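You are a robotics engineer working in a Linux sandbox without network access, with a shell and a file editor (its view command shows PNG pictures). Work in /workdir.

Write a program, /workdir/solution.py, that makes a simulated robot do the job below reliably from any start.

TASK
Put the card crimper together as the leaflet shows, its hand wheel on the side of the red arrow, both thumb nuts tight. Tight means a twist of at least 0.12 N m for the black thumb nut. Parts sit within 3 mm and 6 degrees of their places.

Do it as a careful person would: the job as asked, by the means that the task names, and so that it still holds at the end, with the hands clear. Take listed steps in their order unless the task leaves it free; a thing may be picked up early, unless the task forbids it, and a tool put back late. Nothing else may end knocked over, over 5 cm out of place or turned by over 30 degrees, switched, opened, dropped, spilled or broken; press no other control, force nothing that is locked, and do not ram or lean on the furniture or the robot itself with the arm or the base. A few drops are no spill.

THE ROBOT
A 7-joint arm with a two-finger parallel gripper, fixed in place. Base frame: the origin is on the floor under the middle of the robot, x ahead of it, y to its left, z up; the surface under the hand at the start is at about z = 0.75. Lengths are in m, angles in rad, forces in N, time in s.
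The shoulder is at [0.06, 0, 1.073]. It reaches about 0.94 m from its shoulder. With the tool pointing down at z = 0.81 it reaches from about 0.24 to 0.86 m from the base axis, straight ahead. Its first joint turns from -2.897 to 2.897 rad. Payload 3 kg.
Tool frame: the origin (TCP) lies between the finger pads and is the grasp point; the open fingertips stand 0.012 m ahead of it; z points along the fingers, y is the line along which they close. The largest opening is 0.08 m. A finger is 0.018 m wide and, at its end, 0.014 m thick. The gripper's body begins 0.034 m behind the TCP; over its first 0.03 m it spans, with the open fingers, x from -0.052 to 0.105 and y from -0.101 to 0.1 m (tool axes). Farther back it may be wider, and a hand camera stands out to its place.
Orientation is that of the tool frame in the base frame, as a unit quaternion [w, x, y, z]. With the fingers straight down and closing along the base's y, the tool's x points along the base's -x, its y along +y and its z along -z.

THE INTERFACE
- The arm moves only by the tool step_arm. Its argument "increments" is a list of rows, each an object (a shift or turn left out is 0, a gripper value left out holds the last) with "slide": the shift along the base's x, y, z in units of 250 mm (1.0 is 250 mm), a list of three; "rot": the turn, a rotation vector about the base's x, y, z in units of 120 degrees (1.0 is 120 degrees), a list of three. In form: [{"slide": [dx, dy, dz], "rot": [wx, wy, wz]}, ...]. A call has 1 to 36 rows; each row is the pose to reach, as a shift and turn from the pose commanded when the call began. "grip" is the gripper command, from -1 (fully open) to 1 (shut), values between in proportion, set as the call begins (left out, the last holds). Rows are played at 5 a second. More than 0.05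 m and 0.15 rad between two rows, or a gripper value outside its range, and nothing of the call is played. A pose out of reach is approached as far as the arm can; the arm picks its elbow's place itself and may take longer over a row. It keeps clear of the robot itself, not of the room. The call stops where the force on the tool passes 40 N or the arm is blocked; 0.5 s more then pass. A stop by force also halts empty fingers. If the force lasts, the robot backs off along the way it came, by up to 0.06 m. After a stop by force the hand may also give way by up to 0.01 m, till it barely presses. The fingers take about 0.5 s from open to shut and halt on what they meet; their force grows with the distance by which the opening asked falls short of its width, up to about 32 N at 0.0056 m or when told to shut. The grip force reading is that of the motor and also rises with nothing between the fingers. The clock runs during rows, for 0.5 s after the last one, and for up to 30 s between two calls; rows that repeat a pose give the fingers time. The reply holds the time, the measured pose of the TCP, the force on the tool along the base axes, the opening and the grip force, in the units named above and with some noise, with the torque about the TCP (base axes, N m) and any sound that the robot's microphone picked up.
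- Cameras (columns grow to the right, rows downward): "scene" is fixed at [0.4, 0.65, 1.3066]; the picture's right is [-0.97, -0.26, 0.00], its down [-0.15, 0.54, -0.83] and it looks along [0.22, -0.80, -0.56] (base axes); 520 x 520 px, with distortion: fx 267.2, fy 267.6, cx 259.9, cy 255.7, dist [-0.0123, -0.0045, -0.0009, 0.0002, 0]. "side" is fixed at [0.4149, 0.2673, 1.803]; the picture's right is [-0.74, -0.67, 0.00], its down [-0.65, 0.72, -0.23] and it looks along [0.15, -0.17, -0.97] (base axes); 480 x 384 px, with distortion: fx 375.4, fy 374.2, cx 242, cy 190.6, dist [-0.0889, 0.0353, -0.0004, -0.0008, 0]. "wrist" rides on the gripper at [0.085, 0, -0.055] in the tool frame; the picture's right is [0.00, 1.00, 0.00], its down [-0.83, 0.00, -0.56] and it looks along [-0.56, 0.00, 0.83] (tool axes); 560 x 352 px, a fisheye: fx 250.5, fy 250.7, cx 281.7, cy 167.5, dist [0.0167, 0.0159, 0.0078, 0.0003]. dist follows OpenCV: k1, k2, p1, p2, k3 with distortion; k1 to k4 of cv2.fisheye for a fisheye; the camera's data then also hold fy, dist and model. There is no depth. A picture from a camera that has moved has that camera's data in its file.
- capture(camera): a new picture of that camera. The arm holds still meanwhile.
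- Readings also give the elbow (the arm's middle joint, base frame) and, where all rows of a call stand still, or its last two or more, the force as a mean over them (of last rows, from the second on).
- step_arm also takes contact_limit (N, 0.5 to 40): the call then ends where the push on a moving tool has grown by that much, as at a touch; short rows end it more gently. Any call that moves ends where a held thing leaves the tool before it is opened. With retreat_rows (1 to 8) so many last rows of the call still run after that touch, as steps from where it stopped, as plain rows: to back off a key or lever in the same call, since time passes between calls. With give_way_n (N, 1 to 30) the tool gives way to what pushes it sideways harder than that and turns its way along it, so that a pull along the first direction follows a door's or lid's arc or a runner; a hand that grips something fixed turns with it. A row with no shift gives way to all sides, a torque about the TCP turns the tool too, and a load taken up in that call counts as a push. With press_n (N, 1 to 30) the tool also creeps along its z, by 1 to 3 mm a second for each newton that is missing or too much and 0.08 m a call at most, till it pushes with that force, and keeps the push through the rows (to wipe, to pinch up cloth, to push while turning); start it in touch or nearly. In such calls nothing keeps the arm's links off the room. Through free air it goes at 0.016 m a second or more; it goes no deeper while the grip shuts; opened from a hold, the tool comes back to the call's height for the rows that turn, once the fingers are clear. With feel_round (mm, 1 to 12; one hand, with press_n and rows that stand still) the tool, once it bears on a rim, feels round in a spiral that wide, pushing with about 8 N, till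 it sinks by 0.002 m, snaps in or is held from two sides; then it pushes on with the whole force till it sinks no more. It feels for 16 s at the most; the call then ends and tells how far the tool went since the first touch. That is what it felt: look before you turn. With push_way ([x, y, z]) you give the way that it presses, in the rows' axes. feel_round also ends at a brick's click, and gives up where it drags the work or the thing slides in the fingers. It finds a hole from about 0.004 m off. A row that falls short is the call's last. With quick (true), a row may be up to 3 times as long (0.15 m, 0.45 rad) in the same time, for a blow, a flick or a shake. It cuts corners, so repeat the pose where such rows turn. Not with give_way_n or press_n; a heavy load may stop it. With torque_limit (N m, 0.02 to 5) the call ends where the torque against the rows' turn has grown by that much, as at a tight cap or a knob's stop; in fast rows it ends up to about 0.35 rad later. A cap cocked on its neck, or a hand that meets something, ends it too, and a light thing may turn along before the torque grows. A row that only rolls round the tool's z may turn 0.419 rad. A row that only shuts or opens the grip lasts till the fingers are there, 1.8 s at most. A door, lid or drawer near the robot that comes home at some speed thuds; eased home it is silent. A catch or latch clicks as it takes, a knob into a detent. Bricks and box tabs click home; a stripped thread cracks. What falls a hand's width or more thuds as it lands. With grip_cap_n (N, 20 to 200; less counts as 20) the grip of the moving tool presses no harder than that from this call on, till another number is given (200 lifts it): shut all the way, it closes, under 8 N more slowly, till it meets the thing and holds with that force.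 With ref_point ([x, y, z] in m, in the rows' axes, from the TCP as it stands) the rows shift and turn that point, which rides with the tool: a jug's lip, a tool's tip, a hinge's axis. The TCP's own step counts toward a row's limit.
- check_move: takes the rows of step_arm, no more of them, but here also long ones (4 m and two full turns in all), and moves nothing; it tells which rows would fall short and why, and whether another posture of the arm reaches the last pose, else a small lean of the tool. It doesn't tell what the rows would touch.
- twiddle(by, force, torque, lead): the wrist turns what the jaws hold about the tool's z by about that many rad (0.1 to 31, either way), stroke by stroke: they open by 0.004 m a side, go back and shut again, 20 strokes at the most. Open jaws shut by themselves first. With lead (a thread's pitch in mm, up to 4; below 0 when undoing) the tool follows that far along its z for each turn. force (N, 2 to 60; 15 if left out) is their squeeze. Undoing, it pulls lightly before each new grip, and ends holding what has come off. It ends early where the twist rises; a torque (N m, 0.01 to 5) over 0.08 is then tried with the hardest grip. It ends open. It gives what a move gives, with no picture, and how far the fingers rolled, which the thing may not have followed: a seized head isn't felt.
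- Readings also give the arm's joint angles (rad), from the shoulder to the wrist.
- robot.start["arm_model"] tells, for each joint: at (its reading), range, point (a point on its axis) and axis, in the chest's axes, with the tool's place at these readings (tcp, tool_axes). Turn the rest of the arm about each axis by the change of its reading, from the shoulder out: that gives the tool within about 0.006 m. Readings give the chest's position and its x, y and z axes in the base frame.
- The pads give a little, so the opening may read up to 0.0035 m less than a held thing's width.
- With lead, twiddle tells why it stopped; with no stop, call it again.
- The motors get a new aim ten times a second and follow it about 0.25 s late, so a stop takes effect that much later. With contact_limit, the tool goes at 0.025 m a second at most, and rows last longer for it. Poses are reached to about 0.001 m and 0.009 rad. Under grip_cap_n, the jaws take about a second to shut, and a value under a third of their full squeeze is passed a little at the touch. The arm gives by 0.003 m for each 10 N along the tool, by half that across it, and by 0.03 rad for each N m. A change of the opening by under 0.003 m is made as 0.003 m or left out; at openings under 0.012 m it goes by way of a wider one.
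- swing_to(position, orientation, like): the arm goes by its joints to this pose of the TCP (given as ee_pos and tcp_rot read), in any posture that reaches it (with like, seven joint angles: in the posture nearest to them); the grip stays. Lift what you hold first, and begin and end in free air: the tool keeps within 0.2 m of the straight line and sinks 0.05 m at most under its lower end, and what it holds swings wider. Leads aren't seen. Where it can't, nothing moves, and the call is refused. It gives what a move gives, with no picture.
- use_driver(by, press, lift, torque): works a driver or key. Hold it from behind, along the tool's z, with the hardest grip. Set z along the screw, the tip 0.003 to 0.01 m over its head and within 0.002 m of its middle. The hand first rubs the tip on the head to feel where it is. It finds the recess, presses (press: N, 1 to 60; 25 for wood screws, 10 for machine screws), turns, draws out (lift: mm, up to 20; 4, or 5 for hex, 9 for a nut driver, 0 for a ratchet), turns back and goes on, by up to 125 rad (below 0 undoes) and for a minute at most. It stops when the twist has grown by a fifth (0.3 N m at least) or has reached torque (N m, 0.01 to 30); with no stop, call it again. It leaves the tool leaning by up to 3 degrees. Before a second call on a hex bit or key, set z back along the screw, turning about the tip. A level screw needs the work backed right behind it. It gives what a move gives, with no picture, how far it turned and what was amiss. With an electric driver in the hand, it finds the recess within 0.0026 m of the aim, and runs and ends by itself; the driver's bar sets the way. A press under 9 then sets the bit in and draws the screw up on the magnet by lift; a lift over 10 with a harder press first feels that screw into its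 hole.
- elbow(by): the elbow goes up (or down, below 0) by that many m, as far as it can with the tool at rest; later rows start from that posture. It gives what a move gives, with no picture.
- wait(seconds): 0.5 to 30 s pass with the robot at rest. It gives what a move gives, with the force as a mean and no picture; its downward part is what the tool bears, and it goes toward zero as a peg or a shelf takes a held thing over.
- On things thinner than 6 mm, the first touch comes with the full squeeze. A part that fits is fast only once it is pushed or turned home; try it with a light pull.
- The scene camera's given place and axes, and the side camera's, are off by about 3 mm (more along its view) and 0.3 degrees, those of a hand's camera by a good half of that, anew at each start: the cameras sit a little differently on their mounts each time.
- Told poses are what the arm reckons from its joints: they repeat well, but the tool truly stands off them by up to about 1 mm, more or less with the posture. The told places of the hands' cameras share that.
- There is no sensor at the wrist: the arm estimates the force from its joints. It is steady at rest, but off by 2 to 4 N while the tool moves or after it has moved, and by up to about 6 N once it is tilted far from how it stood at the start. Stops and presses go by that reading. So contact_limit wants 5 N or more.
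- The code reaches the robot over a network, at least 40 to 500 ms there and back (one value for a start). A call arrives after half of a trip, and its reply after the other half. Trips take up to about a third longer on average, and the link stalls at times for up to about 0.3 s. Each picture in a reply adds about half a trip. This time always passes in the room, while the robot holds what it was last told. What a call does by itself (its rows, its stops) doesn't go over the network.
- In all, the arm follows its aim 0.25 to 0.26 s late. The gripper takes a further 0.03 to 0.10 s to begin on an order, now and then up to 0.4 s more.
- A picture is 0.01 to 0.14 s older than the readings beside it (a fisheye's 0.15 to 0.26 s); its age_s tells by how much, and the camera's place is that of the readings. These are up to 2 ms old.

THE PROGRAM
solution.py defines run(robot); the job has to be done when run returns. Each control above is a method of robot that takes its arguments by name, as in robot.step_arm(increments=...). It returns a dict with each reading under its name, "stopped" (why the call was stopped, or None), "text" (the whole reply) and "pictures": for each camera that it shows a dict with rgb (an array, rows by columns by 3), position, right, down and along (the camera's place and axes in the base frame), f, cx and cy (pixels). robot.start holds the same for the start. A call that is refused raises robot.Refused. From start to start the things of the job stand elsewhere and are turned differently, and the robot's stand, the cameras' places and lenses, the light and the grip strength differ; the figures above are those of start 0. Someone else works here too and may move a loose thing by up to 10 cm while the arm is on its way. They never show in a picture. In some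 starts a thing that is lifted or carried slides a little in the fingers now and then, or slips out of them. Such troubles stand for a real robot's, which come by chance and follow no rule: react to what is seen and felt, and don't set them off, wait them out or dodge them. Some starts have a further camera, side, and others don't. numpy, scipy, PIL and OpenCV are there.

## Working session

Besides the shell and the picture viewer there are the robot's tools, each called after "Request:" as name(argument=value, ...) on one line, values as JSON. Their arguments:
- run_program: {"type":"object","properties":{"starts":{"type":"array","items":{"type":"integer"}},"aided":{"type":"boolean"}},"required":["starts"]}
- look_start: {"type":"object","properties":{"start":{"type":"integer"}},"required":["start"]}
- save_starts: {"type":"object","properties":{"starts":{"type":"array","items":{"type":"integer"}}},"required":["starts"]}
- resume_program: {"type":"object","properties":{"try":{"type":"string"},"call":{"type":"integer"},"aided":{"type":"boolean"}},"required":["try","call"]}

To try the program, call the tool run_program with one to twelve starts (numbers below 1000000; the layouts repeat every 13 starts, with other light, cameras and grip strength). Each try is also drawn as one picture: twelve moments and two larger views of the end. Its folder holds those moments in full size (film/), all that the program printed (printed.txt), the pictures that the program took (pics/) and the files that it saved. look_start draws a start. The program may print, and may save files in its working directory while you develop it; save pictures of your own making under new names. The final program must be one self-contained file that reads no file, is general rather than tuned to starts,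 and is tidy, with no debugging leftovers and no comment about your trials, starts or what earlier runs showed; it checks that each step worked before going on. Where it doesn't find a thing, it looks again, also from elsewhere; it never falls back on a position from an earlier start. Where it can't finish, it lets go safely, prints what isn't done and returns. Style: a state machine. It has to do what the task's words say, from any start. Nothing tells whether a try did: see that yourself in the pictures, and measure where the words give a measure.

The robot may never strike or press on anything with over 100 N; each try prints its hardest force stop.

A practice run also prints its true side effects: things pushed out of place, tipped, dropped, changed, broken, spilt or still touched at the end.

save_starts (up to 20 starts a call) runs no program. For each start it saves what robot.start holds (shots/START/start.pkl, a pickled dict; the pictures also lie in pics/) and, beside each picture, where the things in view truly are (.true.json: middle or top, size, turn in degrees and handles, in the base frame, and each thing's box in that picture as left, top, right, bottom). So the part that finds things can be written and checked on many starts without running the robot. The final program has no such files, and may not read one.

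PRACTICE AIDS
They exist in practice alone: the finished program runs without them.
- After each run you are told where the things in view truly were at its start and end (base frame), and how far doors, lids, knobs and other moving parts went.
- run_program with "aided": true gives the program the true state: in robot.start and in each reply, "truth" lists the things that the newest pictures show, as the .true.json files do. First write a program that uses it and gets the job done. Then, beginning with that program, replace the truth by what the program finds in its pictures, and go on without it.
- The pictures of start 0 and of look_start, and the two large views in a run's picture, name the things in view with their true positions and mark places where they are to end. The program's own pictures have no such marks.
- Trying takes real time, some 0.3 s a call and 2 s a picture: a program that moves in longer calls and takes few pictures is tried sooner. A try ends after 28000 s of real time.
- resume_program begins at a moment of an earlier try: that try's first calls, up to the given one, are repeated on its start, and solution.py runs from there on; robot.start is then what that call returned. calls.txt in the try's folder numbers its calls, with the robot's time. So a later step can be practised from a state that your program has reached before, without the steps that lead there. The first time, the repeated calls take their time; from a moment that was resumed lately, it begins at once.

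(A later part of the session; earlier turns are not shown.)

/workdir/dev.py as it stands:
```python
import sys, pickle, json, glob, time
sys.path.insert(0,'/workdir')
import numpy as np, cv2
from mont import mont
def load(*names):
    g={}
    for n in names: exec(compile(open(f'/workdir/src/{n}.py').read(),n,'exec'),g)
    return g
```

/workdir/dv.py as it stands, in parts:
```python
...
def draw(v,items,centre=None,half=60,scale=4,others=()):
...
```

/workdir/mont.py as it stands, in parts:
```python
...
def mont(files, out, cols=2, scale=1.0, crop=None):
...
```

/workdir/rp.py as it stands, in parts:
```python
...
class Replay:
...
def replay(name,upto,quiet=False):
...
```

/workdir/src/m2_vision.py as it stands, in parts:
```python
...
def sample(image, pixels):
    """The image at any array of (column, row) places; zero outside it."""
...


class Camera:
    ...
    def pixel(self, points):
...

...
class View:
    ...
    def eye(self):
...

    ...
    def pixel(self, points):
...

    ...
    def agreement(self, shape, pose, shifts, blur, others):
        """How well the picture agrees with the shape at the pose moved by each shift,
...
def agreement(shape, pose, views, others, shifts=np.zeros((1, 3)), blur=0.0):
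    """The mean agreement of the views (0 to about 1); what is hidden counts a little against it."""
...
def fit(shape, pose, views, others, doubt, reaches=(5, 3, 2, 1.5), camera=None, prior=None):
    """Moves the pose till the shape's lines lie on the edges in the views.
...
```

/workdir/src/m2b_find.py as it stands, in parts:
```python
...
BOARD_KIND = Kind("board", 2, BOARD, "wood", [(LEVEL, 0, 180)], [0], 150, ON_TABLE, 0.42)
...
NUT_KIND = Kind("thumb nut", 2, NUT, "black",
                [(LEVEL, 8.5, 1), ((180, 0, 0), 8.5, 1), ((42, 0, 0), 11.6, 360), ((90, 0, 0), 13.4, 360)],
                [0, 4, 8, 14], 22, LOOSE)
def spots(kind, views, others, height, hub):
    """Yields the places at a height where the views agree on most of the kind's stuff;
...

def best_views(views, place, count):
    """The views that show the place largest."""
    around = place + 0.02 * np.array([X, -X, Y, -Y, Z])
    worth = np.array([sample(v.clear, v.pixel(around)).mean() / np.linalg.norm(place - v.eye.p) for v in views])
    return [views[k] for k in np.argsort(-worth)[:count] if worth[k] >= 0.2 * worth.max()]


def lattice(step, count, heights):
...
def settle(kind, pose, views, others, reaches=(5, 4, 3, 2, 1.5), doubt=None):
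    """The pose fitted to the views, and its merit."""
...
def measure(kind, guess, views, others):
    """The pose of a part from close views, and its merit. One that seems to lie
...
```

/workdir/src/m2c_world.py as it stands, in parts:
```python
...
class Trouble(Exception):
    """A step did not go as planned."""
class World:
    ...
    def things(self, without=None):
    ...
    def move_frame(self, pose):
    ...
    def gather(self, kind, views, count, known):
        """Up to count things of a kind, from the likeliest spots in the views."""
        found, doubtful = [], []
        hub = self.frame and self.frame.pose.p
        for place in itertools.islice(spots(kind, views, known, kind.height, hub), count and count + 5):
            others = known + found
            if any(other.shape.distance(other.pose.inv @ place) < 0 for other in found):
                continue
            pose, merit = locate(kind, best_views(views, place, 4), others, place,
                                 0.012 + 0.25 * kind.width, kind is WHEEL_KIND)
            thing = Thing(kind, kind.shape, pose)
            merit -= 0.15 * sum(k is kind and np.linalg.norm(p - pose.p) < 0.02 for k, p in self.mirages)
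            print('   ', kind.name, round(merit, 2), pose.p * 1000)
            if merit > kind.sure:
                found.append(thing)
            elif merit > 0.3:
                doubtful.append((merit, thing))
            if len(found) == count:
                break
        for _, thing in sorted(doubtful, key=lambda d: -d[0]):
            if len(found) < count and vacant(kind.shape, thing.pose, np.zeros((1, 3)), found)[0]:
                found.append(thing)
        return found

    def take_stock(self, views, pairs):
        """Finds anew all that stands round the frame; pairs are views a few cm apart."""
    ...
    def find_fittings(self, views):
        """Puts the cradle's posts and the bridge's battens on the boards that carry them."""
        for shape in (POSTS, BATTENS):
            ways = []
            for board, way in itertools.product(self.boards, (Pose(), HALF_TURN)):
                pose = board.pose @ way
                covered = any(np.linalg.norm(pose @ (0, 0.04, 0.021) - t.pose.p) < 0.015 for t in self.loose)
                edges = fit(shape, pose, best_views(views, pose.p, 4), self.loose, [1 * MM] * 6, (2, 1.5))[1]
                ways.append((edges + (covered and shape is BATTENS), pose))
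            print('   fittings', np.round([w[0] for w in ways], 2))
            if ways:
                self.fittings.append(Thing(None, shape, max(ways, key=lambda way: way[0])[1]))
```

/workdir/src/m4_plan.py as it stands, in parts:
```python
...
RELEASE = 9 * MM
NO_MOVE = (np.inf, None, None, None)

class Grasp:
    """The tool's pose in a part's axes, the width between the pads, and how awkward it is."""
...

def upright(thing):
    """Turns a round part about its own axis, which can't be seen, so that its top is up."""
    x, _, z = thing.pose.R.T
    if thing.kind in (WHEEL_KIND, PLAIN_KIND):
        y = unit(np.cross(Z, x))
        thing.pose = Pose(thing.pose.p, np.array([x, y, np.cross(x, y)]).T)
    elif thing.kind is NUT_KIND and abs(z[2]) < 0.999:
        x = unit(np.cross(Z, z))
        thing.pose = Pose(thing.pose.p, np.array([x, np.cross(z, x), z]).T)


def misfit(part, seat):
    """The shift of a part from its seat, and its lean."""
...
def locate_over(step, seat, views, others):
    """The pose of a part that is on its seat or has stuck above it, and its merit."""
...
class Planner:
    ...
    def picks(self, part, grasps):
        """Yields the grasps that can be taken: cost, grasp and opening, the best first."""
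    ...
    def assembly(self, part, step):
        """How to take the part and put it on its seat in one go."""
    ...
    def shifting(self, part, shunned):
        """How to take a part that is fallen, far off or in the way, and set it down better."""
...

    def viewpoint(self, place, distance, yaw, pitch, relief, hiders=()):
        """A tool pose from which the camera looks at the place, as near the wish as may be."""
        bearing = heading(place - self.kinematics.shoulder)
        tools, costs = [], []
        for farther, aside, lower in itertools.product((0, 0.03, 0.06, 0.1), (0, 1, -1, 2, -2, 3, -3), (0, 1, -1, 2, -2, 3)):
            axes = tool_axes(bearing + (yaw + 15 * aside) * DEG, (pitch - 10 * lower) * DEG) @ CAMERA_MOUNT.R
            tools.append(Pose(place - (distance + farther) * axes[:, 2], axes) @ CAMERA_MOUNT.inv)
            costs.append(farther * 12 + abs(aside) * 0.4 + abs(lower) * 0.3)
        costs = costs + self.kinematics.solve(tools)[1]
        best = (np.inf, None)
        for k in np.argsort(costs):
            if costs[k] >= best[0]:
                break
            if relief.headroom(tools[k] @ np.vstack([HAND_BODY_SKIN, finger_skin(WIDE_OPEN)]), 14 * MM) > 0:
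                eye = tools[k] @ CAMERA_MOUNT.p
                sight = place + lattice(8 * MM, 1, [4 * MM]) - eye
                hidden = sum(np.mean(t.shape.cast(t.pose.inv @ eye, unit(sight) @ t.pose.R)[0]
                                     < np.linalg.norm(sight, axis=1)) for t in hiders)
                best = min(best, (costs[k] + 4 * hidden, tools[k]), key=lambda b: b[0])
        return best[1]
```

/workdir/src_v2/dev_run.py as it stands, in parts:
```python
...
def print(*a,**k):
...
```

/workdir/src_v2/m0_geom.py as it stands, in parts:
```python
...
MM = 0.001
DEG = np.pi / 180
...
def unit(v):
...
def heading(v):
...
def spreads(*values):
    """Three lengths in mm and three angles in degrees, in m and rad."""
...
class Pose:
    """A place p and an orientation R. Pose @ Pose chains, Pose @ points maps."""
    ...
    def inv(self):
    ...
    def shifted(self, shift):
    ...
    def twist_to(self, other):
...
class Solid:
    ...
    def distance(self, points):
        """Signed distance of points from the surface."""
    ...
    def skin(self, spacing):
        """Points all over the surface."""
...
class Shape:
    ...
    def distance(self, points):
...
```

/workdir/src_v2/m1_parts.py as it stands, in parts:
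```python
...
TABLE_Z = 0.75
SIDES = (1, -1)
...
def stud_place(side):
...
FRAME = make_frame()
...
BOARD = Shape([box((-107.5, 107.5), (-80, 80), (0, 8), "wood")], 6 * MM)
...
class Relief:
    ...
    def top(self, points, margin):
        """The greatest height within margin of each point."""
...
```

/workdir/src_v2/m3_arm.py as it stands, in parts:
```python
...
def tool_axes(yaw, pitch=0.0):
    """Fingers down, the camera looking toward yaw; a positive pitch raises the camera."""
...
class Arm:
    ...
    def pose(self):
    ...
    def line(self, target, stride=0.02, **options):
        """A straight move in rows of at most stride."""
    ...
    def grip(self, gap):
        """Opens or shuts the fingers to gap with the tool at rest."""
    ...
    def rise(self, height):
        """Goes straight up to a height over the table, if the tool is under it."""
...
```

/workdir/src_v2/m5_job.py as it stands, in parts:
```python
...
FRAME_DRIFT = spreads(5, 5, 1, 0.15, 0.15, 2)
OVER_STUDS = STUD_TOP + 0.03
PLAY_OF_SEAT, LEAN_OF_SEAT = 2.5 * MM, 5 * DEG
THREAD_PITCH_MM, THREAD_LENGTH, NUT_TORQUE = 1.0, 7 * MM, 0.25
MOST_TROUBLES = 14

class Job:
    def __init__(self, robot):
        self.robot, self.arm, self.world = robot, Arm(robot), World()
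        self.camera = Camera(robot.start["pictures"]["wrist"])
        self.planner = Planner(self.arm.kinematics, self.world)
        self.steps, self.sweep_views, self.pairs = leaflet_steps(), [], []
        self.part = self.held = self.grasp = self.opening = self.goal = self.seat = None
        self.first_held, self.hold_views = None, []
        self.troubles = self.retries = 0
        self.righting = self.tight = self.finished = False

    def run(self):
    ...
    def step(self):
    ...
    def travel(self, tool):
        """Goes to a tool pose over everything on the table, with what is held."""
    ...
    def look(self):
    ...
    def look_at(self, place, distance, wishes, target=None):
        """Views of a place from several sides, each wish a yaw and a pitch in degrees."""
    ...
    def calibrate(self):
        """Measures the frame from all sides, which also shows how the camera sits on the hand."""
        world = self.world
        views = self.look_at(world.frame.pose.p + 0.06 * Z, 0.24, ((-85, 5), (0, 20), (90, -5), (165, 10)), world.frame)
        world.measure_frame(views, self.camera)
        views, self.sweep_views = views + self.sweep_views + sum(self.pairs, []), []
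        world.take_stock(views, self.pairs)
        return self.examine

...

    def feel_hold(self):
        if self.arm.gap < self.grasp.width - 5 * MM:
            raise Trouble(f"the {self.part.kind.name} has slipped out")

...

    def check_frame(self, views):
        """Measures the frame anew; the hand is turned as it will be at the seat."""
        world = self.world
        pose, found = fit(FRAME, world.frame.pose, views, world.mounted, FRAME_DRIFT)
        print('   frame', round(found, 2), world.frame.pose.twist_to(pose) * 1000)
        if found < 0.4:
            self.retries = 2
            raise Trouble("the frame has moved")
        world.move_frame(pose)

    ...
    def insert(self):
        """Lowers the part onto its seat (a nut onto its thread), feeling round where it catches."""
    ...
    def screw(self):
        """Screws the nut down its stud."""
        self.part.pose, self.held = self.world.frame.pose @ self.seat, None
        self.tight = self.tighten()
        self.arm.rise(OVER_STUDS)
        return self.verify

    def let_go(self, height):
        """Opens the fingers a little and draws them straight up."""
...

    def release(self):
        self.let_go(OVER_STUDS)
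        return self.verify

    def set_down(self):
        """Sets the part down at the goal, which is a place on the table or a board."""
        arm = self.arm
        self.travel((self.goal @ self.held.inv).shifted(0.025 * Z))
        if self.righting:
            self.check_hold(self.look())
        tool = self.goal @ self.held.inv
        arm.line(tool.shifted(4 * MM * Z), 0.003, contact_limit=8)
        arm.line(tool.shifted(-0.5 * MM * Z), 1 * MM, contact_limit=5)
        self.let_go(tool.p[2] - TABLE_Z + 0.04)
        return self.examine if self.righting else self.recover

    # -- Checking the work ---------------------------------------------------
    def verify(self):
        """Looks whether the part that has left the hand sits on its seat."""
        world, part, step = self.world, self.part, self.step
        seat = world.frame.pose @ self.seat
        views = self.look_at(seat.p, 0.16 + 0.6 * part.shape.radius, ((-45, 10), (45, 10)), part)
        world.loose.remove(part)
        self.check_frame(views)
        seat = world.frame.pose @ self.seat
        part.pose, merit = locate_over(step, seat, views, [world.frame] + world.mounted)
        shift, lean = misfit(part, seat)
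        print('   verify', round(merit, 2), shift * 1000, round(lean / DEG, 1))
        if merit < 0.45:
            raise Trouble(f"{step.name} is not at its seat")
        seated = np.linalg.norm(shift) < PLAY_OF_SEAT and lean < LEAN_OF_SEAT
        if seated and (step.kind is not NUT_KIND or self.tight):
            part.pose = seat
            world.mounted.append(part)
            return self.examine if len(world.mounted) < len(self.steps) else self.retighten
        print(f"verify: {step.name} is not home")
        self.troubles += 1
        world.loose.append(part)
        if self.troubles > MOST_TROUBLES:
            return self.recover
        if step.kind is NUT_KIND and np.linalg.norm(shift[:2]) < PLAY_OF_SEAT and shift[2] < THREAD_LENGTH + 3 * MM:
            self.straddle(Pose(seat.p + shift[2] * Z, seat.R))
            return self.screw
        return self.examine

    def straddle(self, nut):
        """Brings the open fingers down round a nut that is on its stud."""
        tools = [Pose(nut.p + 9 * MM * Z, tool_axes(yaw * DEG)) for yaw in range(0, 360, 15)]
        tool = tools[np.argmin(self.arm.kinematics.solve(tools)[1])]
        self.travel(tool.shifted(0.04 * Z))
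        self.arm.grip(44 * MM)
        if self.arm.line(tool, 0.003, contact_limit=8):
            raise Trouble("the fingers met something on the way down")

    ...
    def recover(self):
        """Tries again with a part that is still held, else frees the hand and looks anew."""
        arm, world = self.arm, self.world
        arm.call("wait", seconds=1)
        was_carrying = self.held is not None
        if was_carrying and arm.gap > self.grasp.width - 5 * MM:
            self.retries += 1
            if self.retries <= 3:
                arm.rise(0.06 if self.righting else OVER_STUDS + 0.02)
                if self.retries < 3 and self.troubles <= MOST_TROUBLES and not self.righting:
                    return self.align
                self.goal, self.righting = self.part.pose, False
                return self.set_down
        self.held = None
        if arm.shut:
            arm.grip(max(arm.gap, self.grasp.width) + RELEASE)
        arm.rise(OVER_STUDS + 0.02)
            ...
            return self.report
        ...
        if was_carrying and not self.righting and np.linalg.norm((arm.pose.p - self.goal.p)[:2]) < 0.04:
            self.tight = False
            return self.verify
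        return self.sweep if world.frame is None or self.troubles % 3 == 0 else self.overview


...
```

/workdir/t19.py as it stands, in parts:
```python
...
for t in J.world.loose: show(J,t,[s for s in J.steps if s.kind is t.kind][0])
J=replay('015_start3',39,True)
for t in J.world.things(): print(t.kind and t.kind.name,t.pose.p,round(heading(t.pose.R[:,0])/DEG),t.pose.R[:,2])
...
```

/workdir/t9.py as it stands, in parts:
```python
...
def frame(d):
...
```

Request:
save_starts(starts=[18,31,44,57,20,33,25,38])

```text
shots/18: start.pkl, pics/000_scene.true.json, pics/000_wrist.true.json, pics/000_side.true.json
shots/31: start.pkl, pics/000_scene.true.json, pics/000_wrist.true.json, pics/000_side.true.json
shots/44: start.pkl, pics/000_scene.true.json, pics/000_wrist.true.json, pics/000_side.true.json
shots/57: start.pkl, pics/000_scene.true.json, pics/000_wrist.true.json, pics/000_side.true.json
shots/20: start.pkl, pics/000_scene.true.json, pics/000_wrist.true.json, pics/000_side.true.json
shots/33: start.pkl, pics/000_scene.true.json, pics/000_wrist.true.json, pics/000_side.true.json
shots/25: start.pkl, pics/000_scene.true.json, pics/000_wrist.true.json, pics/000_side.true.json
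shots/38: start.pkl, pics/000_scene.true.json, pics/000_wrist.true.json, pics/000_side.true.json
```

```bash
cd /workdir && cat > t20.py <<'E'
import json,glob,numpy as np,pickle
for s in sorted((int(p.split('/')[-1]) for p in glob.glob('shots/*')),key=lambda s:(s%13,s)):
    if s%13 not in (5,7,12): continue
    T={}
    for f in glob.glob(f'shots/{s}/pics/*.true.json'):
        d=json.load(open(f))
        for t in (d if isinstance(d,list) else d.get('things',[])):
            T[(t['name'],tuple(np.round(t['centre'],2)))]=t
    out=[]
    st=pickle.load(open(f'shots/{s}/start.pkl','rb'))
    for (n,_),t in T.items():
        c=np.array(t['centre'])
        if n=='crimper frame':
            y=np.radians(t['yaw']); R=np.array([[np.cos(y),-np.sin(y)],[np.sin(y),np.cos(y)]])
            out.insert(0,'frame %s %d studs %s'%(c[:3],t['yaw'],[round(float(np.linalg.norm(c[:2]+R@np.array([.07,.019])*k-[.06,0])),3) for k in (1,-1)]))
        elif 'roller' in n or 'bridge' in n or 'nut' in n or 'block' in n: out.append('%s %.2f'%(n.split()[-1][:2] if 'roller' not in n else n[:2],np.linalg.norm(c[:2]-[.06,0])))
    print(s,s%13,' '.join(out),st['chest position'],st['arm_model']['point'][0])
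E
python3 t20.py; python3 -c "
import pickle
d=pickle.load(open('/workdir/shots/5/start.pkl','rb')); print(d['arm_model'])"
```

```text
5 5 frame [0.476 0.608 0.82 ] 62 studs [0.805, 0.67] ha 0.88 pl 0.80 bl 0.62 bl 0.68 br 0.77 nu 0.71 nu 0.71 [0.0, -0.0, 1.0731] [0.06, 0.0, 0.0]
18 5 frame [0.476 0.608 0.82 ] 62 studs [0.805, 0.67] ha 0.88 pl 0.80 bl 0.62 bl 0.68 br 0.77 nu 0.71 nu 0.71 [-0.0001, -0.0001, 1.0731] [0.06, 0.0, 0.0]
31 5 frame [0.476 0.608 0.82 ] 62 studs [0.805, 0.67] ha 0.88 pl 0.80 bl 0.62 bl 0.68 br 0.77 nu 0.71 nu 0.71 bo 0.73 [-0.0002, 0.0001, 1.0731] [0.06, 0.0, 0.0]
44 5 frame [0.476 0.608 0.82 ] 62 studs [0.805, 0.67] ha 0.88 pl 0.80 bl 0.62 bl 0.68 br 0.77 nu 0.71 nu 0.71 [-0.0, -0.0001, 1.073] [0.06, 0.0, 0.0]
57 5 frame [0.476 0.608 0.82 ] 62 studs [0.805, 0.67] ha 0.88 pl 0.80 bl 0.62 bl 0.68 br 0.77 nu 0.71 nu 0.71 [-0.0001, -0.0, 1.073] [0.06, 0.0, 0.0]
7 7 frame [0.422 0.475 0.82 ] -21 studs [0.638, 0.563] ha 0.81 pl 0.67 bl 0.69 bl 0.62 br 0.76 nu 0.64 nu 0.72 [0.0002, -0.0001, 1.073] [0.06, 0.0, 0.0]
20 7 frame [0.422 0.475 0.82 ] -21 studs [0.638, 0.563] ha 0.81 pl 0.67 bl 0.69 bl 0.62 br 0.76 nu 0.64 nu 0.72 [0.0003, -0.0, 1.073] [0.06, 0.0, 0.0]
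33 7 frame [0.422 0.475 0.82 ] -21 studs [0.638, 0.563] ha 0.81 pl 0.67 bl 0.69 bl 0.62 br 0.76 nu 0.64 nu 0.72 [-0.0, -0.0, 1.0729] [0.06, 0.0, 0.0]
12 12 frame [0.381 0.458 0.82 ] 82 studs [0.615, 0.508] ha 0.82 pl 0.61 bl 0.72 bl 0.70 br 0.76 nu 0.68 nu 0.67 [-0.0, 0.0001, 1.073] [0.06, 0.0, 0.0]
25 12 frame [0.381 0.458 0.82 ] 82 studs [0.615, 0.508] ha 0.82 pl 0.61 bl 0.72 bl 0.70 br 0.76 nu 0.68 nu 0.67 ro 0.78 bo 0.72 [-0.0003, 0.0002, 1.073] [0.06, 0.0, 0.0]
38 12 frame [0.381 0.458 0.82 ] 82 studs [0.615, 0.508] ha 0.82 pl 0.61 bl 0.72 bl 0.70 br 0.76 nu 0.68 nu 0.67 bo 0.72 [-0.0, 0.0, 1.0731] [0.06, 0.0, 0.0]
{'at': [1.29713, -0.10978, 0.18274, 2.31012, 0.02461, 0.94003, 1.46451], 'range': [[-2.86234, 2.86234], [-1.72788, 1.72788], [-2.86234, 2.86234], [0.10472, 3.03687], [-2.86234, 2.86234], [-0.57596, 3.12414], [-3.64774, 2.07694]], 'point': [[0.06, 0.0, 0.0], [0.06, 0.0, 0.0], [0.0506, -0.0333, 0.3141], [0.058, 0.0483, 0.323], [0.0941, 0.4052, 0.163], [0.0941, 0.4052, 0.163], [0.1035, 0.4926, 0.0559]], 'axis': [[0.0, 0.0, 1.0], [-0.9628, 0.2703, 0.0], [-0.0296, -0.1055, 0.994], [-0.9956, 0.0919, -0.0199], [0.0859, 0.8027, -0.5901], [-0.9943, 0.1063, -0.0001], [0.0, -0.0005, -1.0]], 'slides': [False, False, False, False, False, False, False], 'tcp': [0.1035, 0.4926, -0.0441], 'tool_axes': [[-1.0, 0.0003, 0.0], [0.0003, 1.0, -0.0005], [0.0, -0.0005, -1.0]]}
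```

View /workdir/shots/5/pics/000_scene.png

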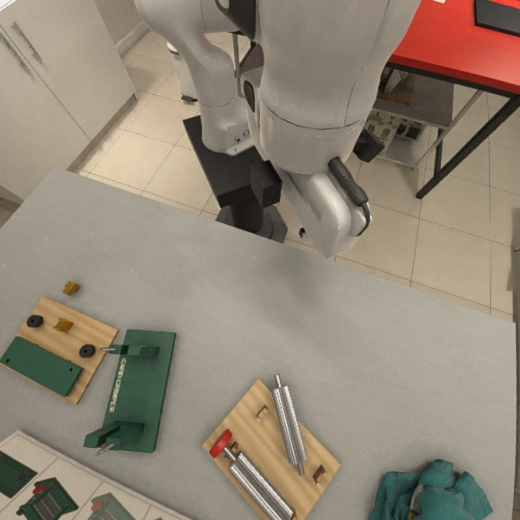

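```bash
cd /workdir && cat > t18.py <<'E'
from rp import *
import time
J=replay('015_start3',39,True)
W=J.world; V=[v for n,v in J.V.items()]
others=[W.frame,W.leaflet]+W.loose
sp=list(itertools.islice(spots(BOARD_KIND,V,others,BOARD_KIND.height,W.frame.pose.p),4)); print(sp)
b=W.boards[0]; bv=best_views(V,sp[0],4)
sh=np.outer(np.arange(-40,41,4)*MM,X)
for blur in (0.006,0.003,0.0015): print(agreement(BOARD,b.pose,bv,others,sh,blur).round(2))
print(b.pose.p)
for dx in (0,0.008,0.016):
    p,m=settle(BOARD_KIND,b.pose.shifted(dx*X),bv,others,(3,2,1.5)); print(p.p,m)
ims=[draw(v,[(BOARD,b.pose)],b.pose.p,(130,100),scale=2,others=others) for v in bv]
mont(ims,'v/a.png',2)
E
OMP_NUM_THREADS=1 python3 t18.py
```

```text
[array([ 0.66, -0.08,  0.75]), array([0.685, 0.42 , 0.75 ]), array([0.675, 0.54 , 0.75 ]), array([0.695, 0.035, 0.75 ])]
[0.35 0.36 0.37 0.38 0.39 0.42 0.44 0.45 0.47 0.49 0.51 0.51 0.52 0.6  0.6  0.54 0.45 0.43 0.41 0.41 0.38]
[0.27 0.28 0.29 0.31 0.32 0.34 0.35 0.35 0.37 0.39 0.41 0.41 0.4  0.42 0.47 0.38 0.35 0.33 0.31 0.3  0.27]
[0.2  0.21 0.22 0.23 0.25 0.26 0.26 0.27 0.28 0.29 0.3  0.3  0.29 0.31 0.35 0.27 0.26 0.25 0.24 0.23 0.22]
[ 0.671 -0.077  0.749]
[ 0.676 -0.077  0.749] 0.4889736687817767
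[ 0.68  -0.077  0.749] 0.5059932920243903
[ 0.686 -0.077  0.749] 0.4466204497928989
```

View /workdir/v/a.png

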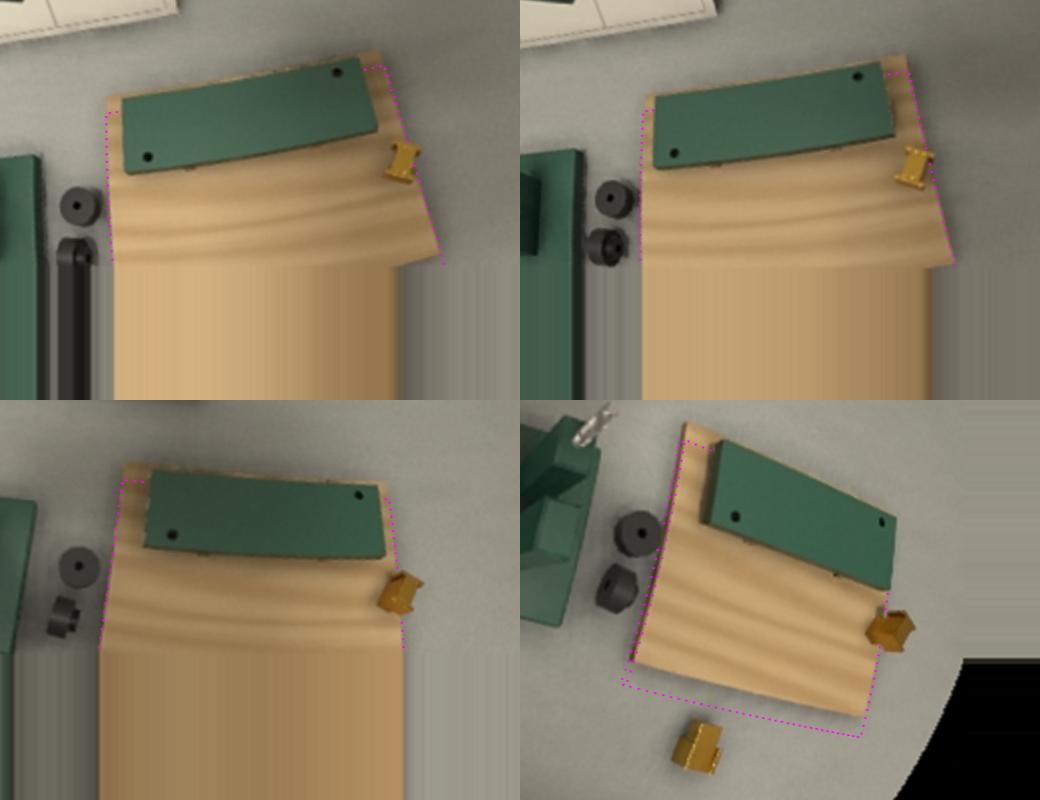

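```bash
cd /workdir && python3 - <<'E'
def sub(path, old, new, count=1):
    s=open(path).read()
    assert s.count(old)>=1, (path, old)
    open(path,'w').write(s.replace(old,new,count))
sub('src/m2b_find.py','''def best_views(views, place, count):
    """The views that show the place largest."""
    around = place + 0.02 * np.array([X, -X, Y, -Y, Z])
    worth = np.array([sample(v.clear, v.pixel(around)).mean() / np.linalg.norm(place - v.eye.p) for v in views])
    return [views[k] for k in np.argsort(-worth)[:count] if worth[k] >= 0.2 * worth.max()]''',
'''def best_views(views, place, radius):
    """Up to four views that show all within the radius of the place, and show it large."""
    around = place + lattice(radius / 2, 2, [0])
    worth = np.array([sample(v.clear, v.pixel(around)).mean() ** 2 / np.linalg.norm(place - v.eye.p) for v in views])
    return [views[k] for k in np.argsort(-worth)[:4] if worth[k] >= 0.2 * worth.max()]''')
sub('src/m2c_world.py','best_views(views, place, 4)','best_views(views, place, 0.8 * kind.shape.radius)')
sub('src/m2c_world.py','best_views(views, pose.p, 4)','best_views(views, pose.p, 0.08)')

p='src/m4_plan.py'
sub(p,'''def upright(thing):''','''BY_PRONG = [Grasp(spin @ Pose((70 * MM, -18 * MM, height * MM), tool_axes(yaw * DEG, pitch * DEG)), 16, abs(pitch) / 40)
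            for spin in spins(Z, (0, 180)) for yaw in (90, 270) for pitch in (0, 10, -10) for height in (100, 104)]


def upright(thing):''')
sub(p,'''    def viewpoint(self''','''    def haul(self):
        """A short, free shift that brings the frame's far stud well within reach; None if it is there."""
        frame, hub = self.world.frame, self.kinematics.shoulder
        studs = frame.pose @ [stud_place(side) for side in SIDES]
        relief = self.world.relief(without=frame)
        base = frame.pose @ FRAME.solids[0].skin(0.01)
        inward = unit((hub - frame.pose.p) * [1, 1, 0])
        if np.linalg.norm((studs - hub)[:, :2], axis=1).max() > EASY_REACH:
            for length, spin in itertools.product((0.04, 0.03, 0.02), spins(Z, (0, 15, -15, 30, -30))):
                shift = spin @ inward * length
                if relief.top(np.linspace(base, base + shift, 5)[1:], 4 * MM).max() < TABLE_Z + 1 * MM:
                    return shift
        return None

    def viewpoint(self''')
sub(p,'''NO_MOVE =''','''EASY_REACH = 0.775
NO_MOVE =''')

p='src/m5_job.py'
sub(p,'PLAY_OF_SEAT, LEAN_OF_SEAT = 2.5 * MM, 5 * DEG','PLAY_OF_SEAT, LEAN_OF_SEAT = 2.7 * MM, 10 * DEG')
sub(p,'''        self.troubles = self.retries = 0
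        self.righting = self.tight = self.finished = False
''','''        self.hemmed_in = []
        self.troubles = self.retries = self.shifts = 0
        self.shifting = self.placed = self.hauled = self.tight = self.finished = False
''')
s=open(p).read()
a=s.index('        views, self.sweep_views = views + self.sweep_views'); b=s.index('    def feel_hold')
s=s[:a]+'''        if self.placed:
            return self.verify
        if self.pairs:
            world.take_stock(views + self.sweep_views + sum(self.pairs, []), self.pairs)
            self.sweep_views, self.pairs = [], []
        return self.choose if self.hauled else self.haul

    def haul(self):
        """Draws a frame that stands at the end of the arm's reach a little nearer, by a prong."""
        arm, world = self.arm, self.world
        shift = self.planner.haul()
        pick = shift is not None and next(self.planner.picks(world.frame, BY_PRONG), None)
        if not pick:
            return self.choose
        self.part, (_, self.grasp, self.opening) = world.frame, pick
        self.approach()
        self.hauled = True
        stopped = arm.line(arm.pose.shifted(shift), 2 * MM)
        world.move_frame(arm.pose @ self.grasp.pose.inv)
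        if stopped:
            raise Trouble("the frame does not slide")
        arm.grip(self.opening)
        arm.rise(OVER_STUDS)
        return self.calibrate

    def wanted(self):
        """The loose parts that the next step can use, the most upright first."""
        parts = [thing for thing in self.world.loose if thing.kind is self.step.kind]
        return sorted(parts, key=lambda part: -part.pose.R[2, 2])

    def choose(self):
        """Chooses the next part or, if the hand has no room to take any, one that is in the way."""
        wanted, name = self.wanted(), self.step.kind.name
        if not wanted:
            raise Trouble(f"no {name} is to be seen")
        gaps = {thing: min(thing.shape.distance(thing.pose.inv @ part.pose @ part.shape.skin).min() for part in wanted)
                for thing in self.world.loose if thing not in wanted}
        neighbours = [thing for thing in sorted(gaps, key=gaps.get) if gaps[thing] < 0.1]
        self.part = next((thing for thing in wanted + neighbours if thing not in self.hemmed_in), None)
        if self.part is None:
            raise Trouble(f"the hand has no room to take the {name}")
        return self.examine

    def examine(self):
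        """Looks closely at the part and plans how to take it: to its seat, or first to a better place."""
        part, kind, planner = self.part, self.part.kind, self.planner
        views = self.look_at(part.pose.p, 0.15 + 0.7 * kind.shape.radius, ((-40, 5), (40, 5)), part)
        pose, merit = measure(kind, part.pose, views, self.world.things(part))
        print('   examine', kind.name, round(merit, 2), pose.p * 1000, pose.R[:, 2])
        if merit < 0.42:
            self.world.mirages.append((kind, part.pose.p))
            raise Trouble(f"the {kind.name} is not where it was seen")
        part.pose = pose
        upright(part)
        move = planner.assembly(part, self.step) if kind is self.step.kind else NO_MOVE
        self.shifting, self.retries = False, 0
        if move[0] > AWKWARD and self.shifts < MOST_SHIFTS:
            shunned = [(thing.pose.p, 0.2) for thing in self.wanted() if kind is not self.step.kind]
            aside = planner.shifting(part, shunned + [(part.pose.p, 0.04)])
            self.shifting = aside[0] + 3 * (1 + self.shifts) < move[0]
            move = aside if self.shifting else move
        if move is NO_MOVE:
            self.hemmed_in.append(part)
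            return self.choose
        _, self.grasp, self.opening, self.goal = move
        self.seat = self.world.frame.pose.inv @ self.goal
        print('   plan', round(move[0], 2), self.shifting, self.grasp.pose.p * 1000, self.grasp.pose.R[:, 2], self.opening, self.goal.p)
        return self.pick

    # -- Handling a part -----------------------------------------------------

    def approach(self):
        """Shuts the fingers on the part, after a last look from just above it."""
        arm, part, grasp = self.arm, self.part, self.grasp
        self.travel((part.pose @ grasp.pose).shifted(0.04 * Z))
        views, others = [self.look()], self.world.things(part)
        pose, found = fit(part.shape, part.pose, views, others, spreads(2, 2, 0.3, 0.5, 0.5, 1))
        print('   last look', round(merit(part.shape, pose, views, others, found), 2), part.pose.twist_to(pose) * 1000)
        if merit(part.shape, pose, views, others, found) < 0.38:
            raise Trouble(f"the {part.kind.name} has moved")
        part.pose = pose
        tool = pose @ grasp.pose
        arm.grip(self.opening)
        if arm.line(tool.shifted(0.025 * Z), 0.008) or arm.line(tool, 0.003, contact_limit=8):
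            raise Trouble("the fingers met something on the way down")
        arm.grip(0)
        print('   gap', arm.gap, arm.force)
        if not -5 * MM < arm.gap - grasp.width < 2 * MM:
            raise Trouble(f"the fingers did not shut on the {part.kind.name}")

    def pick(self):
        """Takes the part and lifts it."""
        arm = self.arm
        self.approach()
        self.held = arm.pose.inv @ self.part.pose
        self.held.p[1] = self.grasp.pose.inv.p[1]
        self.first_held, self.hold_views, self.hemmed_in = self.held, [], []
        arm.line(arm.pose.shifted(0.03 * Z), 0.006)
        self.feel_hold()
        return self.set_down if self.shifting else self.align

'''+s[b:]
s=s.replace('''        self.let_go(tool.p[2] - TABLE_Z + 0.04)
        return self.examine if self.righting else self.recover''','''        self.let_go(tool.p[2] - TABLE_Z + 0.04)
        self.shifts += self.shifting
        return self.choose if self.shifting else self.recover''')
s=s.replace('self.righting','self.shifting')
s=s.replace('''        self.part.pose, self.held = self.world.frame.pose @ self.seat, None
        self.tight''','''        self.part.pose, self.held, self.placed = self.world.frame.pose @ self.seat, None, True
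        self.tight''')
s=s.replace('''    def release(self):
        self.let_go''','''    def release(self):
        self.placed = True
        self.let_go''')
a=s.index('        seat = world.frame.pose @ self.seat\n        views = self.look_at(seat.p'); b=s.index('    def straddle')
s=s[:a]+'''        part.pose = world.frame.pose @ self.seat
        views = self.look_at(part.pose.p, 0.16 + 0.6 * part.shape.radius, ((-45, 10), (45, 10)), part)
        self.check_frame(views, [part])
        seat, self.placed = world.frame.pose @ self.seat, False
        part.pose, merit = locate_over(step, seat, views, [world.frame] + world.mounted)
        shift, lean = misfit(part, seat)
        print('   verify', round(merit, 2), shift * 1000, round(lean / DEG, 1))
        if merit < 0.45:
            raise Trouble(f"{step.name} is not at its seat")
        seated = np.linalg.norm(shift) < PLAY_OF_SEAT and lean < LEAN_OF_SEAT
        if seated and (step.kind is not NUT_KIND or self.tight):
            part.pose, self.shifts = seat, 0
            world.loose.remove(part)
            world.mounted.append(part)
            return self.choose if len(world.mounted) < len(self.steps) else self.retighten
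        print(f"verify: {step.name} is not home")
        self.troubles += 1
        if self.troubles > MOST_TROUBLES:
            return self.recover
        if step.kind is NUT_KIND and np.linalg.norm(shift[:2]) < PLAY_OF_SEAT and shift[2] < THREAD_LENGTH + 3 * MM:
            self.placed, self.tight = True, False
            self.straddle(Pose(seat.p + shift[2] * Z, seat.R))
            return self.screw
        return self.examine

'''+s[b:]
s=s.replace('''    def check_frame(self, views):
        """Measures the frame anew; the hand is turned as it will be at the seat."""
        world = self.world
        pose, found = fit(FRAME, world.frame.pose, views, world.mounted, FRAME_DRIFT)''','''    def check_frame(self, views, hiders=()):
        """Measures the frame anew."""
        world = self.world
        pose, found = fit(FRAME, world.frame.pose, views, [*world.mounted, *hiders], FRAME_DRIFT)''')
s=s.replace('''            self.tight = False
            return self.verify''','''            self.placed, self.tight = True, False
            return self.verify''')
s=s.replace('MOST_TROUBLES = 14','AWKWARD, MOST_SHIFTS, MOST_TROUBLES = 5, 8, 14')
open(p,'w').write(s)
E
./b.sh; cat > t21.py <<'E'
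from rp import *
import sys,time
for name in sys.argv[1:]:
    r=Replay(name,10**6); 
    n=[i for i,c in enumerate(r.d['calls'],1) if c[0]=='capture'][17]
    t0=time.time(); J=replay(name,n,True)
    T={}
    for v in J.V.values():
        for t in v.truth or []: T[(t['name'],tuple(np.round(t['centre'],2)))]=t
    print(name,n,round(time.time()-t0))
    for t in J.world.things():
        if t.kind:
            c=t.pose.p; d=sorted(T.values(),key=lambda x:np.linalg.norm((np.array(x['centre'])-c)[:2]))[0]
            print('  ',t.kind.name,(c*1000).round(),round(heading(t.pose.R[:,0])/DEG),t.pose.R[:,2].round(1),'|',d['name'],((np.array(d['centre'])-c)*1000).round(),d['yaw'],d['tilt'])
E
OMP_NUM_THREADS=1 python3 t21.py 015_start3 015_start5 015_start1 > o1.txt & OMP_NUM_THREADS=1 python3 t21.py 015_start4 014_start0 014_start6 > o2.txt; wait; cat o1.txt o2.txt
```

```text
015_start3 39 36
   frame [671. 197. 750.] 91 [0. 0. 1.] | crimper frame [-0. -1. 70.] 91.0 0
   board [686. -76. 750.] 88 [ 0. -0.  1.] | bridge board [ 1. -1.  8.] -92.0 0
   board [679. 457. 750.] 99 [0. 0. 1.] | roller cradle [-0.  0. 19.] -80.0 0
   bridge [726. -78. 771.] 88 [-0.  0.  1.] | crimper bridge [1. 0. 0.] -92.0 0
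   hand wheel roller [719. 473. 785.] -81 [0.2 0.  1. ] | hand wheel roller [  2. -10.   0.] -80.0 0
   plain roller [598. 476. 775.] 154 [-0.1 -0.1  1. ] | plain roller [-0. -0.  1.] 155.0 0
   brass block [568. -31. 759.] -94 [-1.   0.1 -0. ] | brass pressure block [ 0. -0. -0.] -94.0 90
   brass block [ 669. -173.  772.] 147 [-0.  0.  1.] | brass pressure block [-1.  1.  1.] 147.0 0
   thumb nut [683.  52. 760.] 123 [0. 0. 1.] | black thumb nut [ 1.  0. -2.] 178.0 0
   thumb nut [648.  56. 763.] 173 [ 0.1  1.  -0. ] | black thumb nut [ 0. -0. -0.] -9.0 90
015_start5 39 37
   frame [478. 608. 750.] 62 [-0.  0.  1.] | crimper frame [-2.  0. 70.] 62.0 0
   board [629. 456. 749.] 135 [ 0. -0.  1.] | bridge board [-1.  2.  9.] -45.0 0
   board [281. 826. 749.] 112 [0. 0. 1.] | roller cradle [-3. -0. 20.] -67.0 0
   bridge [657. 485. 771.] 135 [-0. -0.  1.] | crimper bridge [-1.  1.  0.] -45.0 0
   hand wheel roller [315. 852. 784.] -68 [0.1 0.  1. ] | hand wheel roller [  3. -10.   1.] -67.0 0
   plain roller [224. 785. 776.] 80 [ 0.1 -0.   1. ] | plain roller [-1.  1.  0.] -100.0 0
   brass block [596. 422. 774.] 42 [0. 0. 1.] | brass pressure block [-0.  2. -1.] -137.0 0
   brass block [580. 336. 761.] 4 [-0.8 -0.6 -0. ] | brass pressure block [-1.  1.  1.] 40.0 90
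   thumb nut [662. 384. 766.] -75 [-0.1 -0.1  1. ] | black thumb nut [-1.  1.  0.] 79.0 0
   thumb nut [561. 497. 766.] 38 [0. 0. 1.] | black thumb nut [-1.  1. -0.] -164.0 0
015_start1 39 37
   frame [ 474. -396.  750.] -67 [-0. -0.  1.] | crimper frame [-0.  0. 70.] -66.0 0
   board [ 351. -598.  749.] 47 [-0. -0.  1.] | bridge board [ 2. -2.  9.] -132.0 0
   board [ 720. -187.  750.] 37 [0. 0. 1.] | roller cradle [ 1. -2. 19.] -142.0 0
   bridge [ 382. -626.  769.] 47 [-0.  0.  1.] | crimper bridge [ 1. -0.  2.] -132.0 0
   hand wheel roller [ 803. -213.  776.] -8 [ 0. -0.  1.] | hand wheel roller [ 8. -1.  0.] -8.0 0
   plain roller [ 704. -114.  768.] 53 [-0.  -0.1  1. ] | plain roller [-4.  1.  8.] -128.0 0
   brass block [ 336. -548.  770.] 39 [0.1 0.1 1. ] | brass pressure block [ 3. -1.  3.] -140.0 0
   brass block [ 318. -591.  772.] 140 [0. 0. 1.] | brass pressure block [ 1. -0.  1.] 140.0 0
   thumb nut [ 376. -505.  767.] 0 [0.1 0.1 1. ] | black thumb nut [ 1. -1. -1.] -132.0 0
   thumb nut [ 237. -592.  756.] 0 [0.1 0.1 1. ] | black thumb nut [ 2. -2.  6.] -175.0 42
015_start4 39 38
   frame [564.   7. 750.] 168 [-0. -0.  1.] | crimper frame [ 1.  0. 70.] 169.0 0
   board [667. 216. 749.] 89 [ 0. -0.  1.] | roller cradle [ 0. -0. 20.] -90.0 0
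   board [ 670. -246.  750.] 86 [-0. -0.  1.] | bridge board [ 0. -1.  8.] -94.0 0
   bridge [ 710. -249.  771.] 86 [ 0. -0.  1.] | crimper bridge [ 0. -0. -0.] -94.0 0
   hand wheel roller [797. 213. 771.] -84 [0.4 0.1 0.9] | hand wheel roller [  3. -10.   0.] -84.0 124
   plain roller [565. 243. 774.] 33 [-0.1 -0.   1. ] | plain roller [-1.  1. -1.] 32.0 6
   brass block [ 609. -204.  773.] 115 [0. 0. 1.] | brass pressure block [ 1. -0.  0.] 114.0 0
   brass block [ 704. -392.  770.] 130 [ 0.   0.2 -1. ] | brass pressure block [-1.  1. -5.] -52.0 0
   thumb nut [ 595. -253.  766.] 0 [-0. -0.  1.] | black thumb nut [ 1. -1. -0.] -67.0 0
   thumb nut [ 616. -301.  766.] -80 [-0.1  0.   1. ] | black thumb nut [-0. -0. -0.] 80.0 0
014_start0 39 35
   frame [639.  68. 750.] -9 [-0. -0.  1.] | crimper frame [-1. -0. 70.] -9.0 0
   board [ 739. -212.  750.] 88 [0. 0. 1.] | bridge board [-1.  1.  8.] -92.0 0
   board [716. 344. 750.] 81 [0. 0. 1.] | roller cradle [ 1. -0. 19.] -99.0 0
   bridge [ 786. -213.  760.] 90 [-0.1 -0.1  1. ] | crimper bridge [-8. -0. 11.] -92.0 0
   hand wheel roller [760. 348. 785.] -99 [ 0.1 -0.   1. ] | hand wheel roller [ -2. -12.   0.] -99.0 0
   plain roller [617. 356. 776.] 172 [-0.1 -0.1  1. ] | plain roller [ 2.  1. -2.] -10.0 6
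   brass block [ 726. -126.  771.] 74 [-0.  0.  1.] | brass pressure block [-3.  1.  2.] -106.0 0
   brass block [ 686. -278.  771.] 72 [-0.1  0.   1. ] | brass pressure block [-1.  1.  2.] 71.0 0
   thumb nut [660. -55. 758.] -3 [-0.  0.  1.] | black thumb nut [-1.  0.  0.] -74.0 0
   thumb nut [ 626. -221.  757.] 57 [ 0.2 -0.1  1. ] | black thumb nut [-0.  0.  1.] 98.0 0
014_start6 40 35
   frame [570.   5. 750.] -15 [0. 0. 1.] | crimper frame [-0. -0. 70.] -15.0 0
   board [ 674. -299.  750.] 69 [ 0. -0.  1.] | bridge board [-0.  1.  8.] -111.0 0
   board [683. 238. 750.] 84 [0. 0. 1.] | roller cradle [ 0.  0. 19.] -96.0 0
   bridge [ 712. -312.  770.] 69 [-0.  0.  1.] | crimper bridge [0. 0. 1.] -111.0 0
   hand wheel roller [725. 243. 784.] -96 [-0.2  0.   1. ] | hand wheel roller [ -0. -10.   1.] -96.0 0
   plain roller [642. 252. 784.] 84 [ 0.1 -0.   1. ] | plain roller [0. 0. 1.] -96.0 0
   brass block [ 645. -309.  772.] 18 [-0.1  0.   1. ] | brass pressure block [ 0. -0.  1.] 18.0 0
   brass block [ 701. -151.  765.] 2 [-0.  0.  1.] | brass pressure block [0. 0. 0.] 1.0 0
   thumb nut [ 662. -204.  766.] 78 [0.1 0.  1. ] | black thumb nut [0. 1. 0.] -111.0 0
   thumb nut [ 574. -312.  758.] -82 [-0.2  0.1  1. ] | black thumb nut [ 0. -0.  2.] 139.0 11
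```

Request:
run_program(starts=[5,3], aided=true)

```text
start 5: the program ran to its end; ended at 1139 s after 395 calls; force stops 0; side effects: none; picture: runs/017_start5/film.png
truly, at the start (base frame, m): crimper frame middle [0.476, 0.608, 0.82], turned 62.0 degrees; hand wheel roller middle [0.318, 0.842, 0.785], turned -67.0 degrees; plain roller middle [0.223, 0.786, 0.776], turned -100.0 degrees; brass pressure block middle [0.579, 0.337, 0.762], turned 40.0 degrees; brass pressure block middle [0.596, 0.424, 0.773], turned -137.0 degrees; crimper bridge middle [0.656, 0.486, 0.771], turned -45.0 degrees; black thumb nut middle [0.56, 0.498, 0.766], turned -164.0 degrees; black thumb nut middle [0.661, 0.385, 0.766], turned 79.0 degrees
truly, at the end (base frame, m): crimper frame middle [0.455, 0.578, 0.82], turned 62.0 degrees; hand wheel roller middle [0.459, 0.588, 0.794], turned 62.0 degrees; plain roller middle [0.455, 0.577, 0.83], turned -118.0 degrees; brass pressure block middle [0.422, 0.516, 0.851], turned 62.0 degrees; brass pressure block middle [0.487, 0.64, 0.851], turned 62.0 degrees; crimper bridge middle [0.455, 0.577, 0.871], turned 62.0 degrees; black thumb nut middle [0.439, 0.507, 0.885], turned 101.0 degrees; black thumb nut middle [0.471, 0.648, 0.885], turned -159.0 degrees; crimper leaflet middle [0.642, 0.803, 0.883], turned -44.0 degrees; bridge board middle [0.628, 0.458, 0.758], turned -45.0 degrees; roller cradle middle [0.278, 0.826, 0.769], turned -67.0 degrees
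(174) pick: the pose is out of reach
(326) align: stopped in row 8: the held thing left the tool; the commanded pose is now the measured one
(395) The crimper is together and both thumb nuts are tight.

start 3: the program ran to its end; ended at 1076 s after 382 calls; force stops 0; side effects: none; picture: runs/017_start3/film.png
truly, at the start (base frame, m): crimper frame middle [0.671, 0.196, 0.82], turned 91.0 degrees; hand wheel roller middle [0.721, 0.463, 0.785], turned -80.0 degrees; plain roller middle [0.598, 0.476, 0.776], turned 155.0 degrees; brass pressure block middle [0.568, -0.031, 0.759], turned -94.0 degrees; brass pressure block middle [0.668, -0.172, 0.773], turned 147.0 degrees; crimper bridge middle [0.727, -0.078, 0.771], turned -92.0 degrees; black thumb nut middle [0.684, 0.052, 0.758], turned 178.0 degrees; black thumb nut middle [0.648, 0.056, 0.763], turned -9.0 degrees; bridge board middle [0.687, -0.077, 0.758], turned -92.0 degrees
truly, at the end (base frame, m): crimper frame middle [0.671, 0.196, 0.82], turned 91.0 degrees; hand wheel roller middle [0.67, 0.206, 0.794], turned 91.0 degrees; plain roller middle [0.671, 0.196, 0.83], turned 91.0 degrees; brass pressure block middle [0.672, 0.126, 0.851], turned 91.0 degrees; brass pressure block middle [0.67, 0.266, 0.851], turned -89.0 degrees; crimper bridge middle [0.671, 0.196, 0.871], turned -89.0 degrees; black thumb nut middle [0.65, 0.266, 0.885], turned -153.0 degrees; black thumb nut middle [0.691, 0.126, 0.885], turned 100.0 degrees; roller cradle middle [0.679, 0.457, 0.769], turned -80.0 degrees; crimper leaflet middle [0.933, 0.172, 0.883], turned -91.0 degrees
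(167) align: stopped in row 5: the held thing left the tool; the commanded pose is now the measured one
(382) The crimper is together and both thumb nuts are tight.
```

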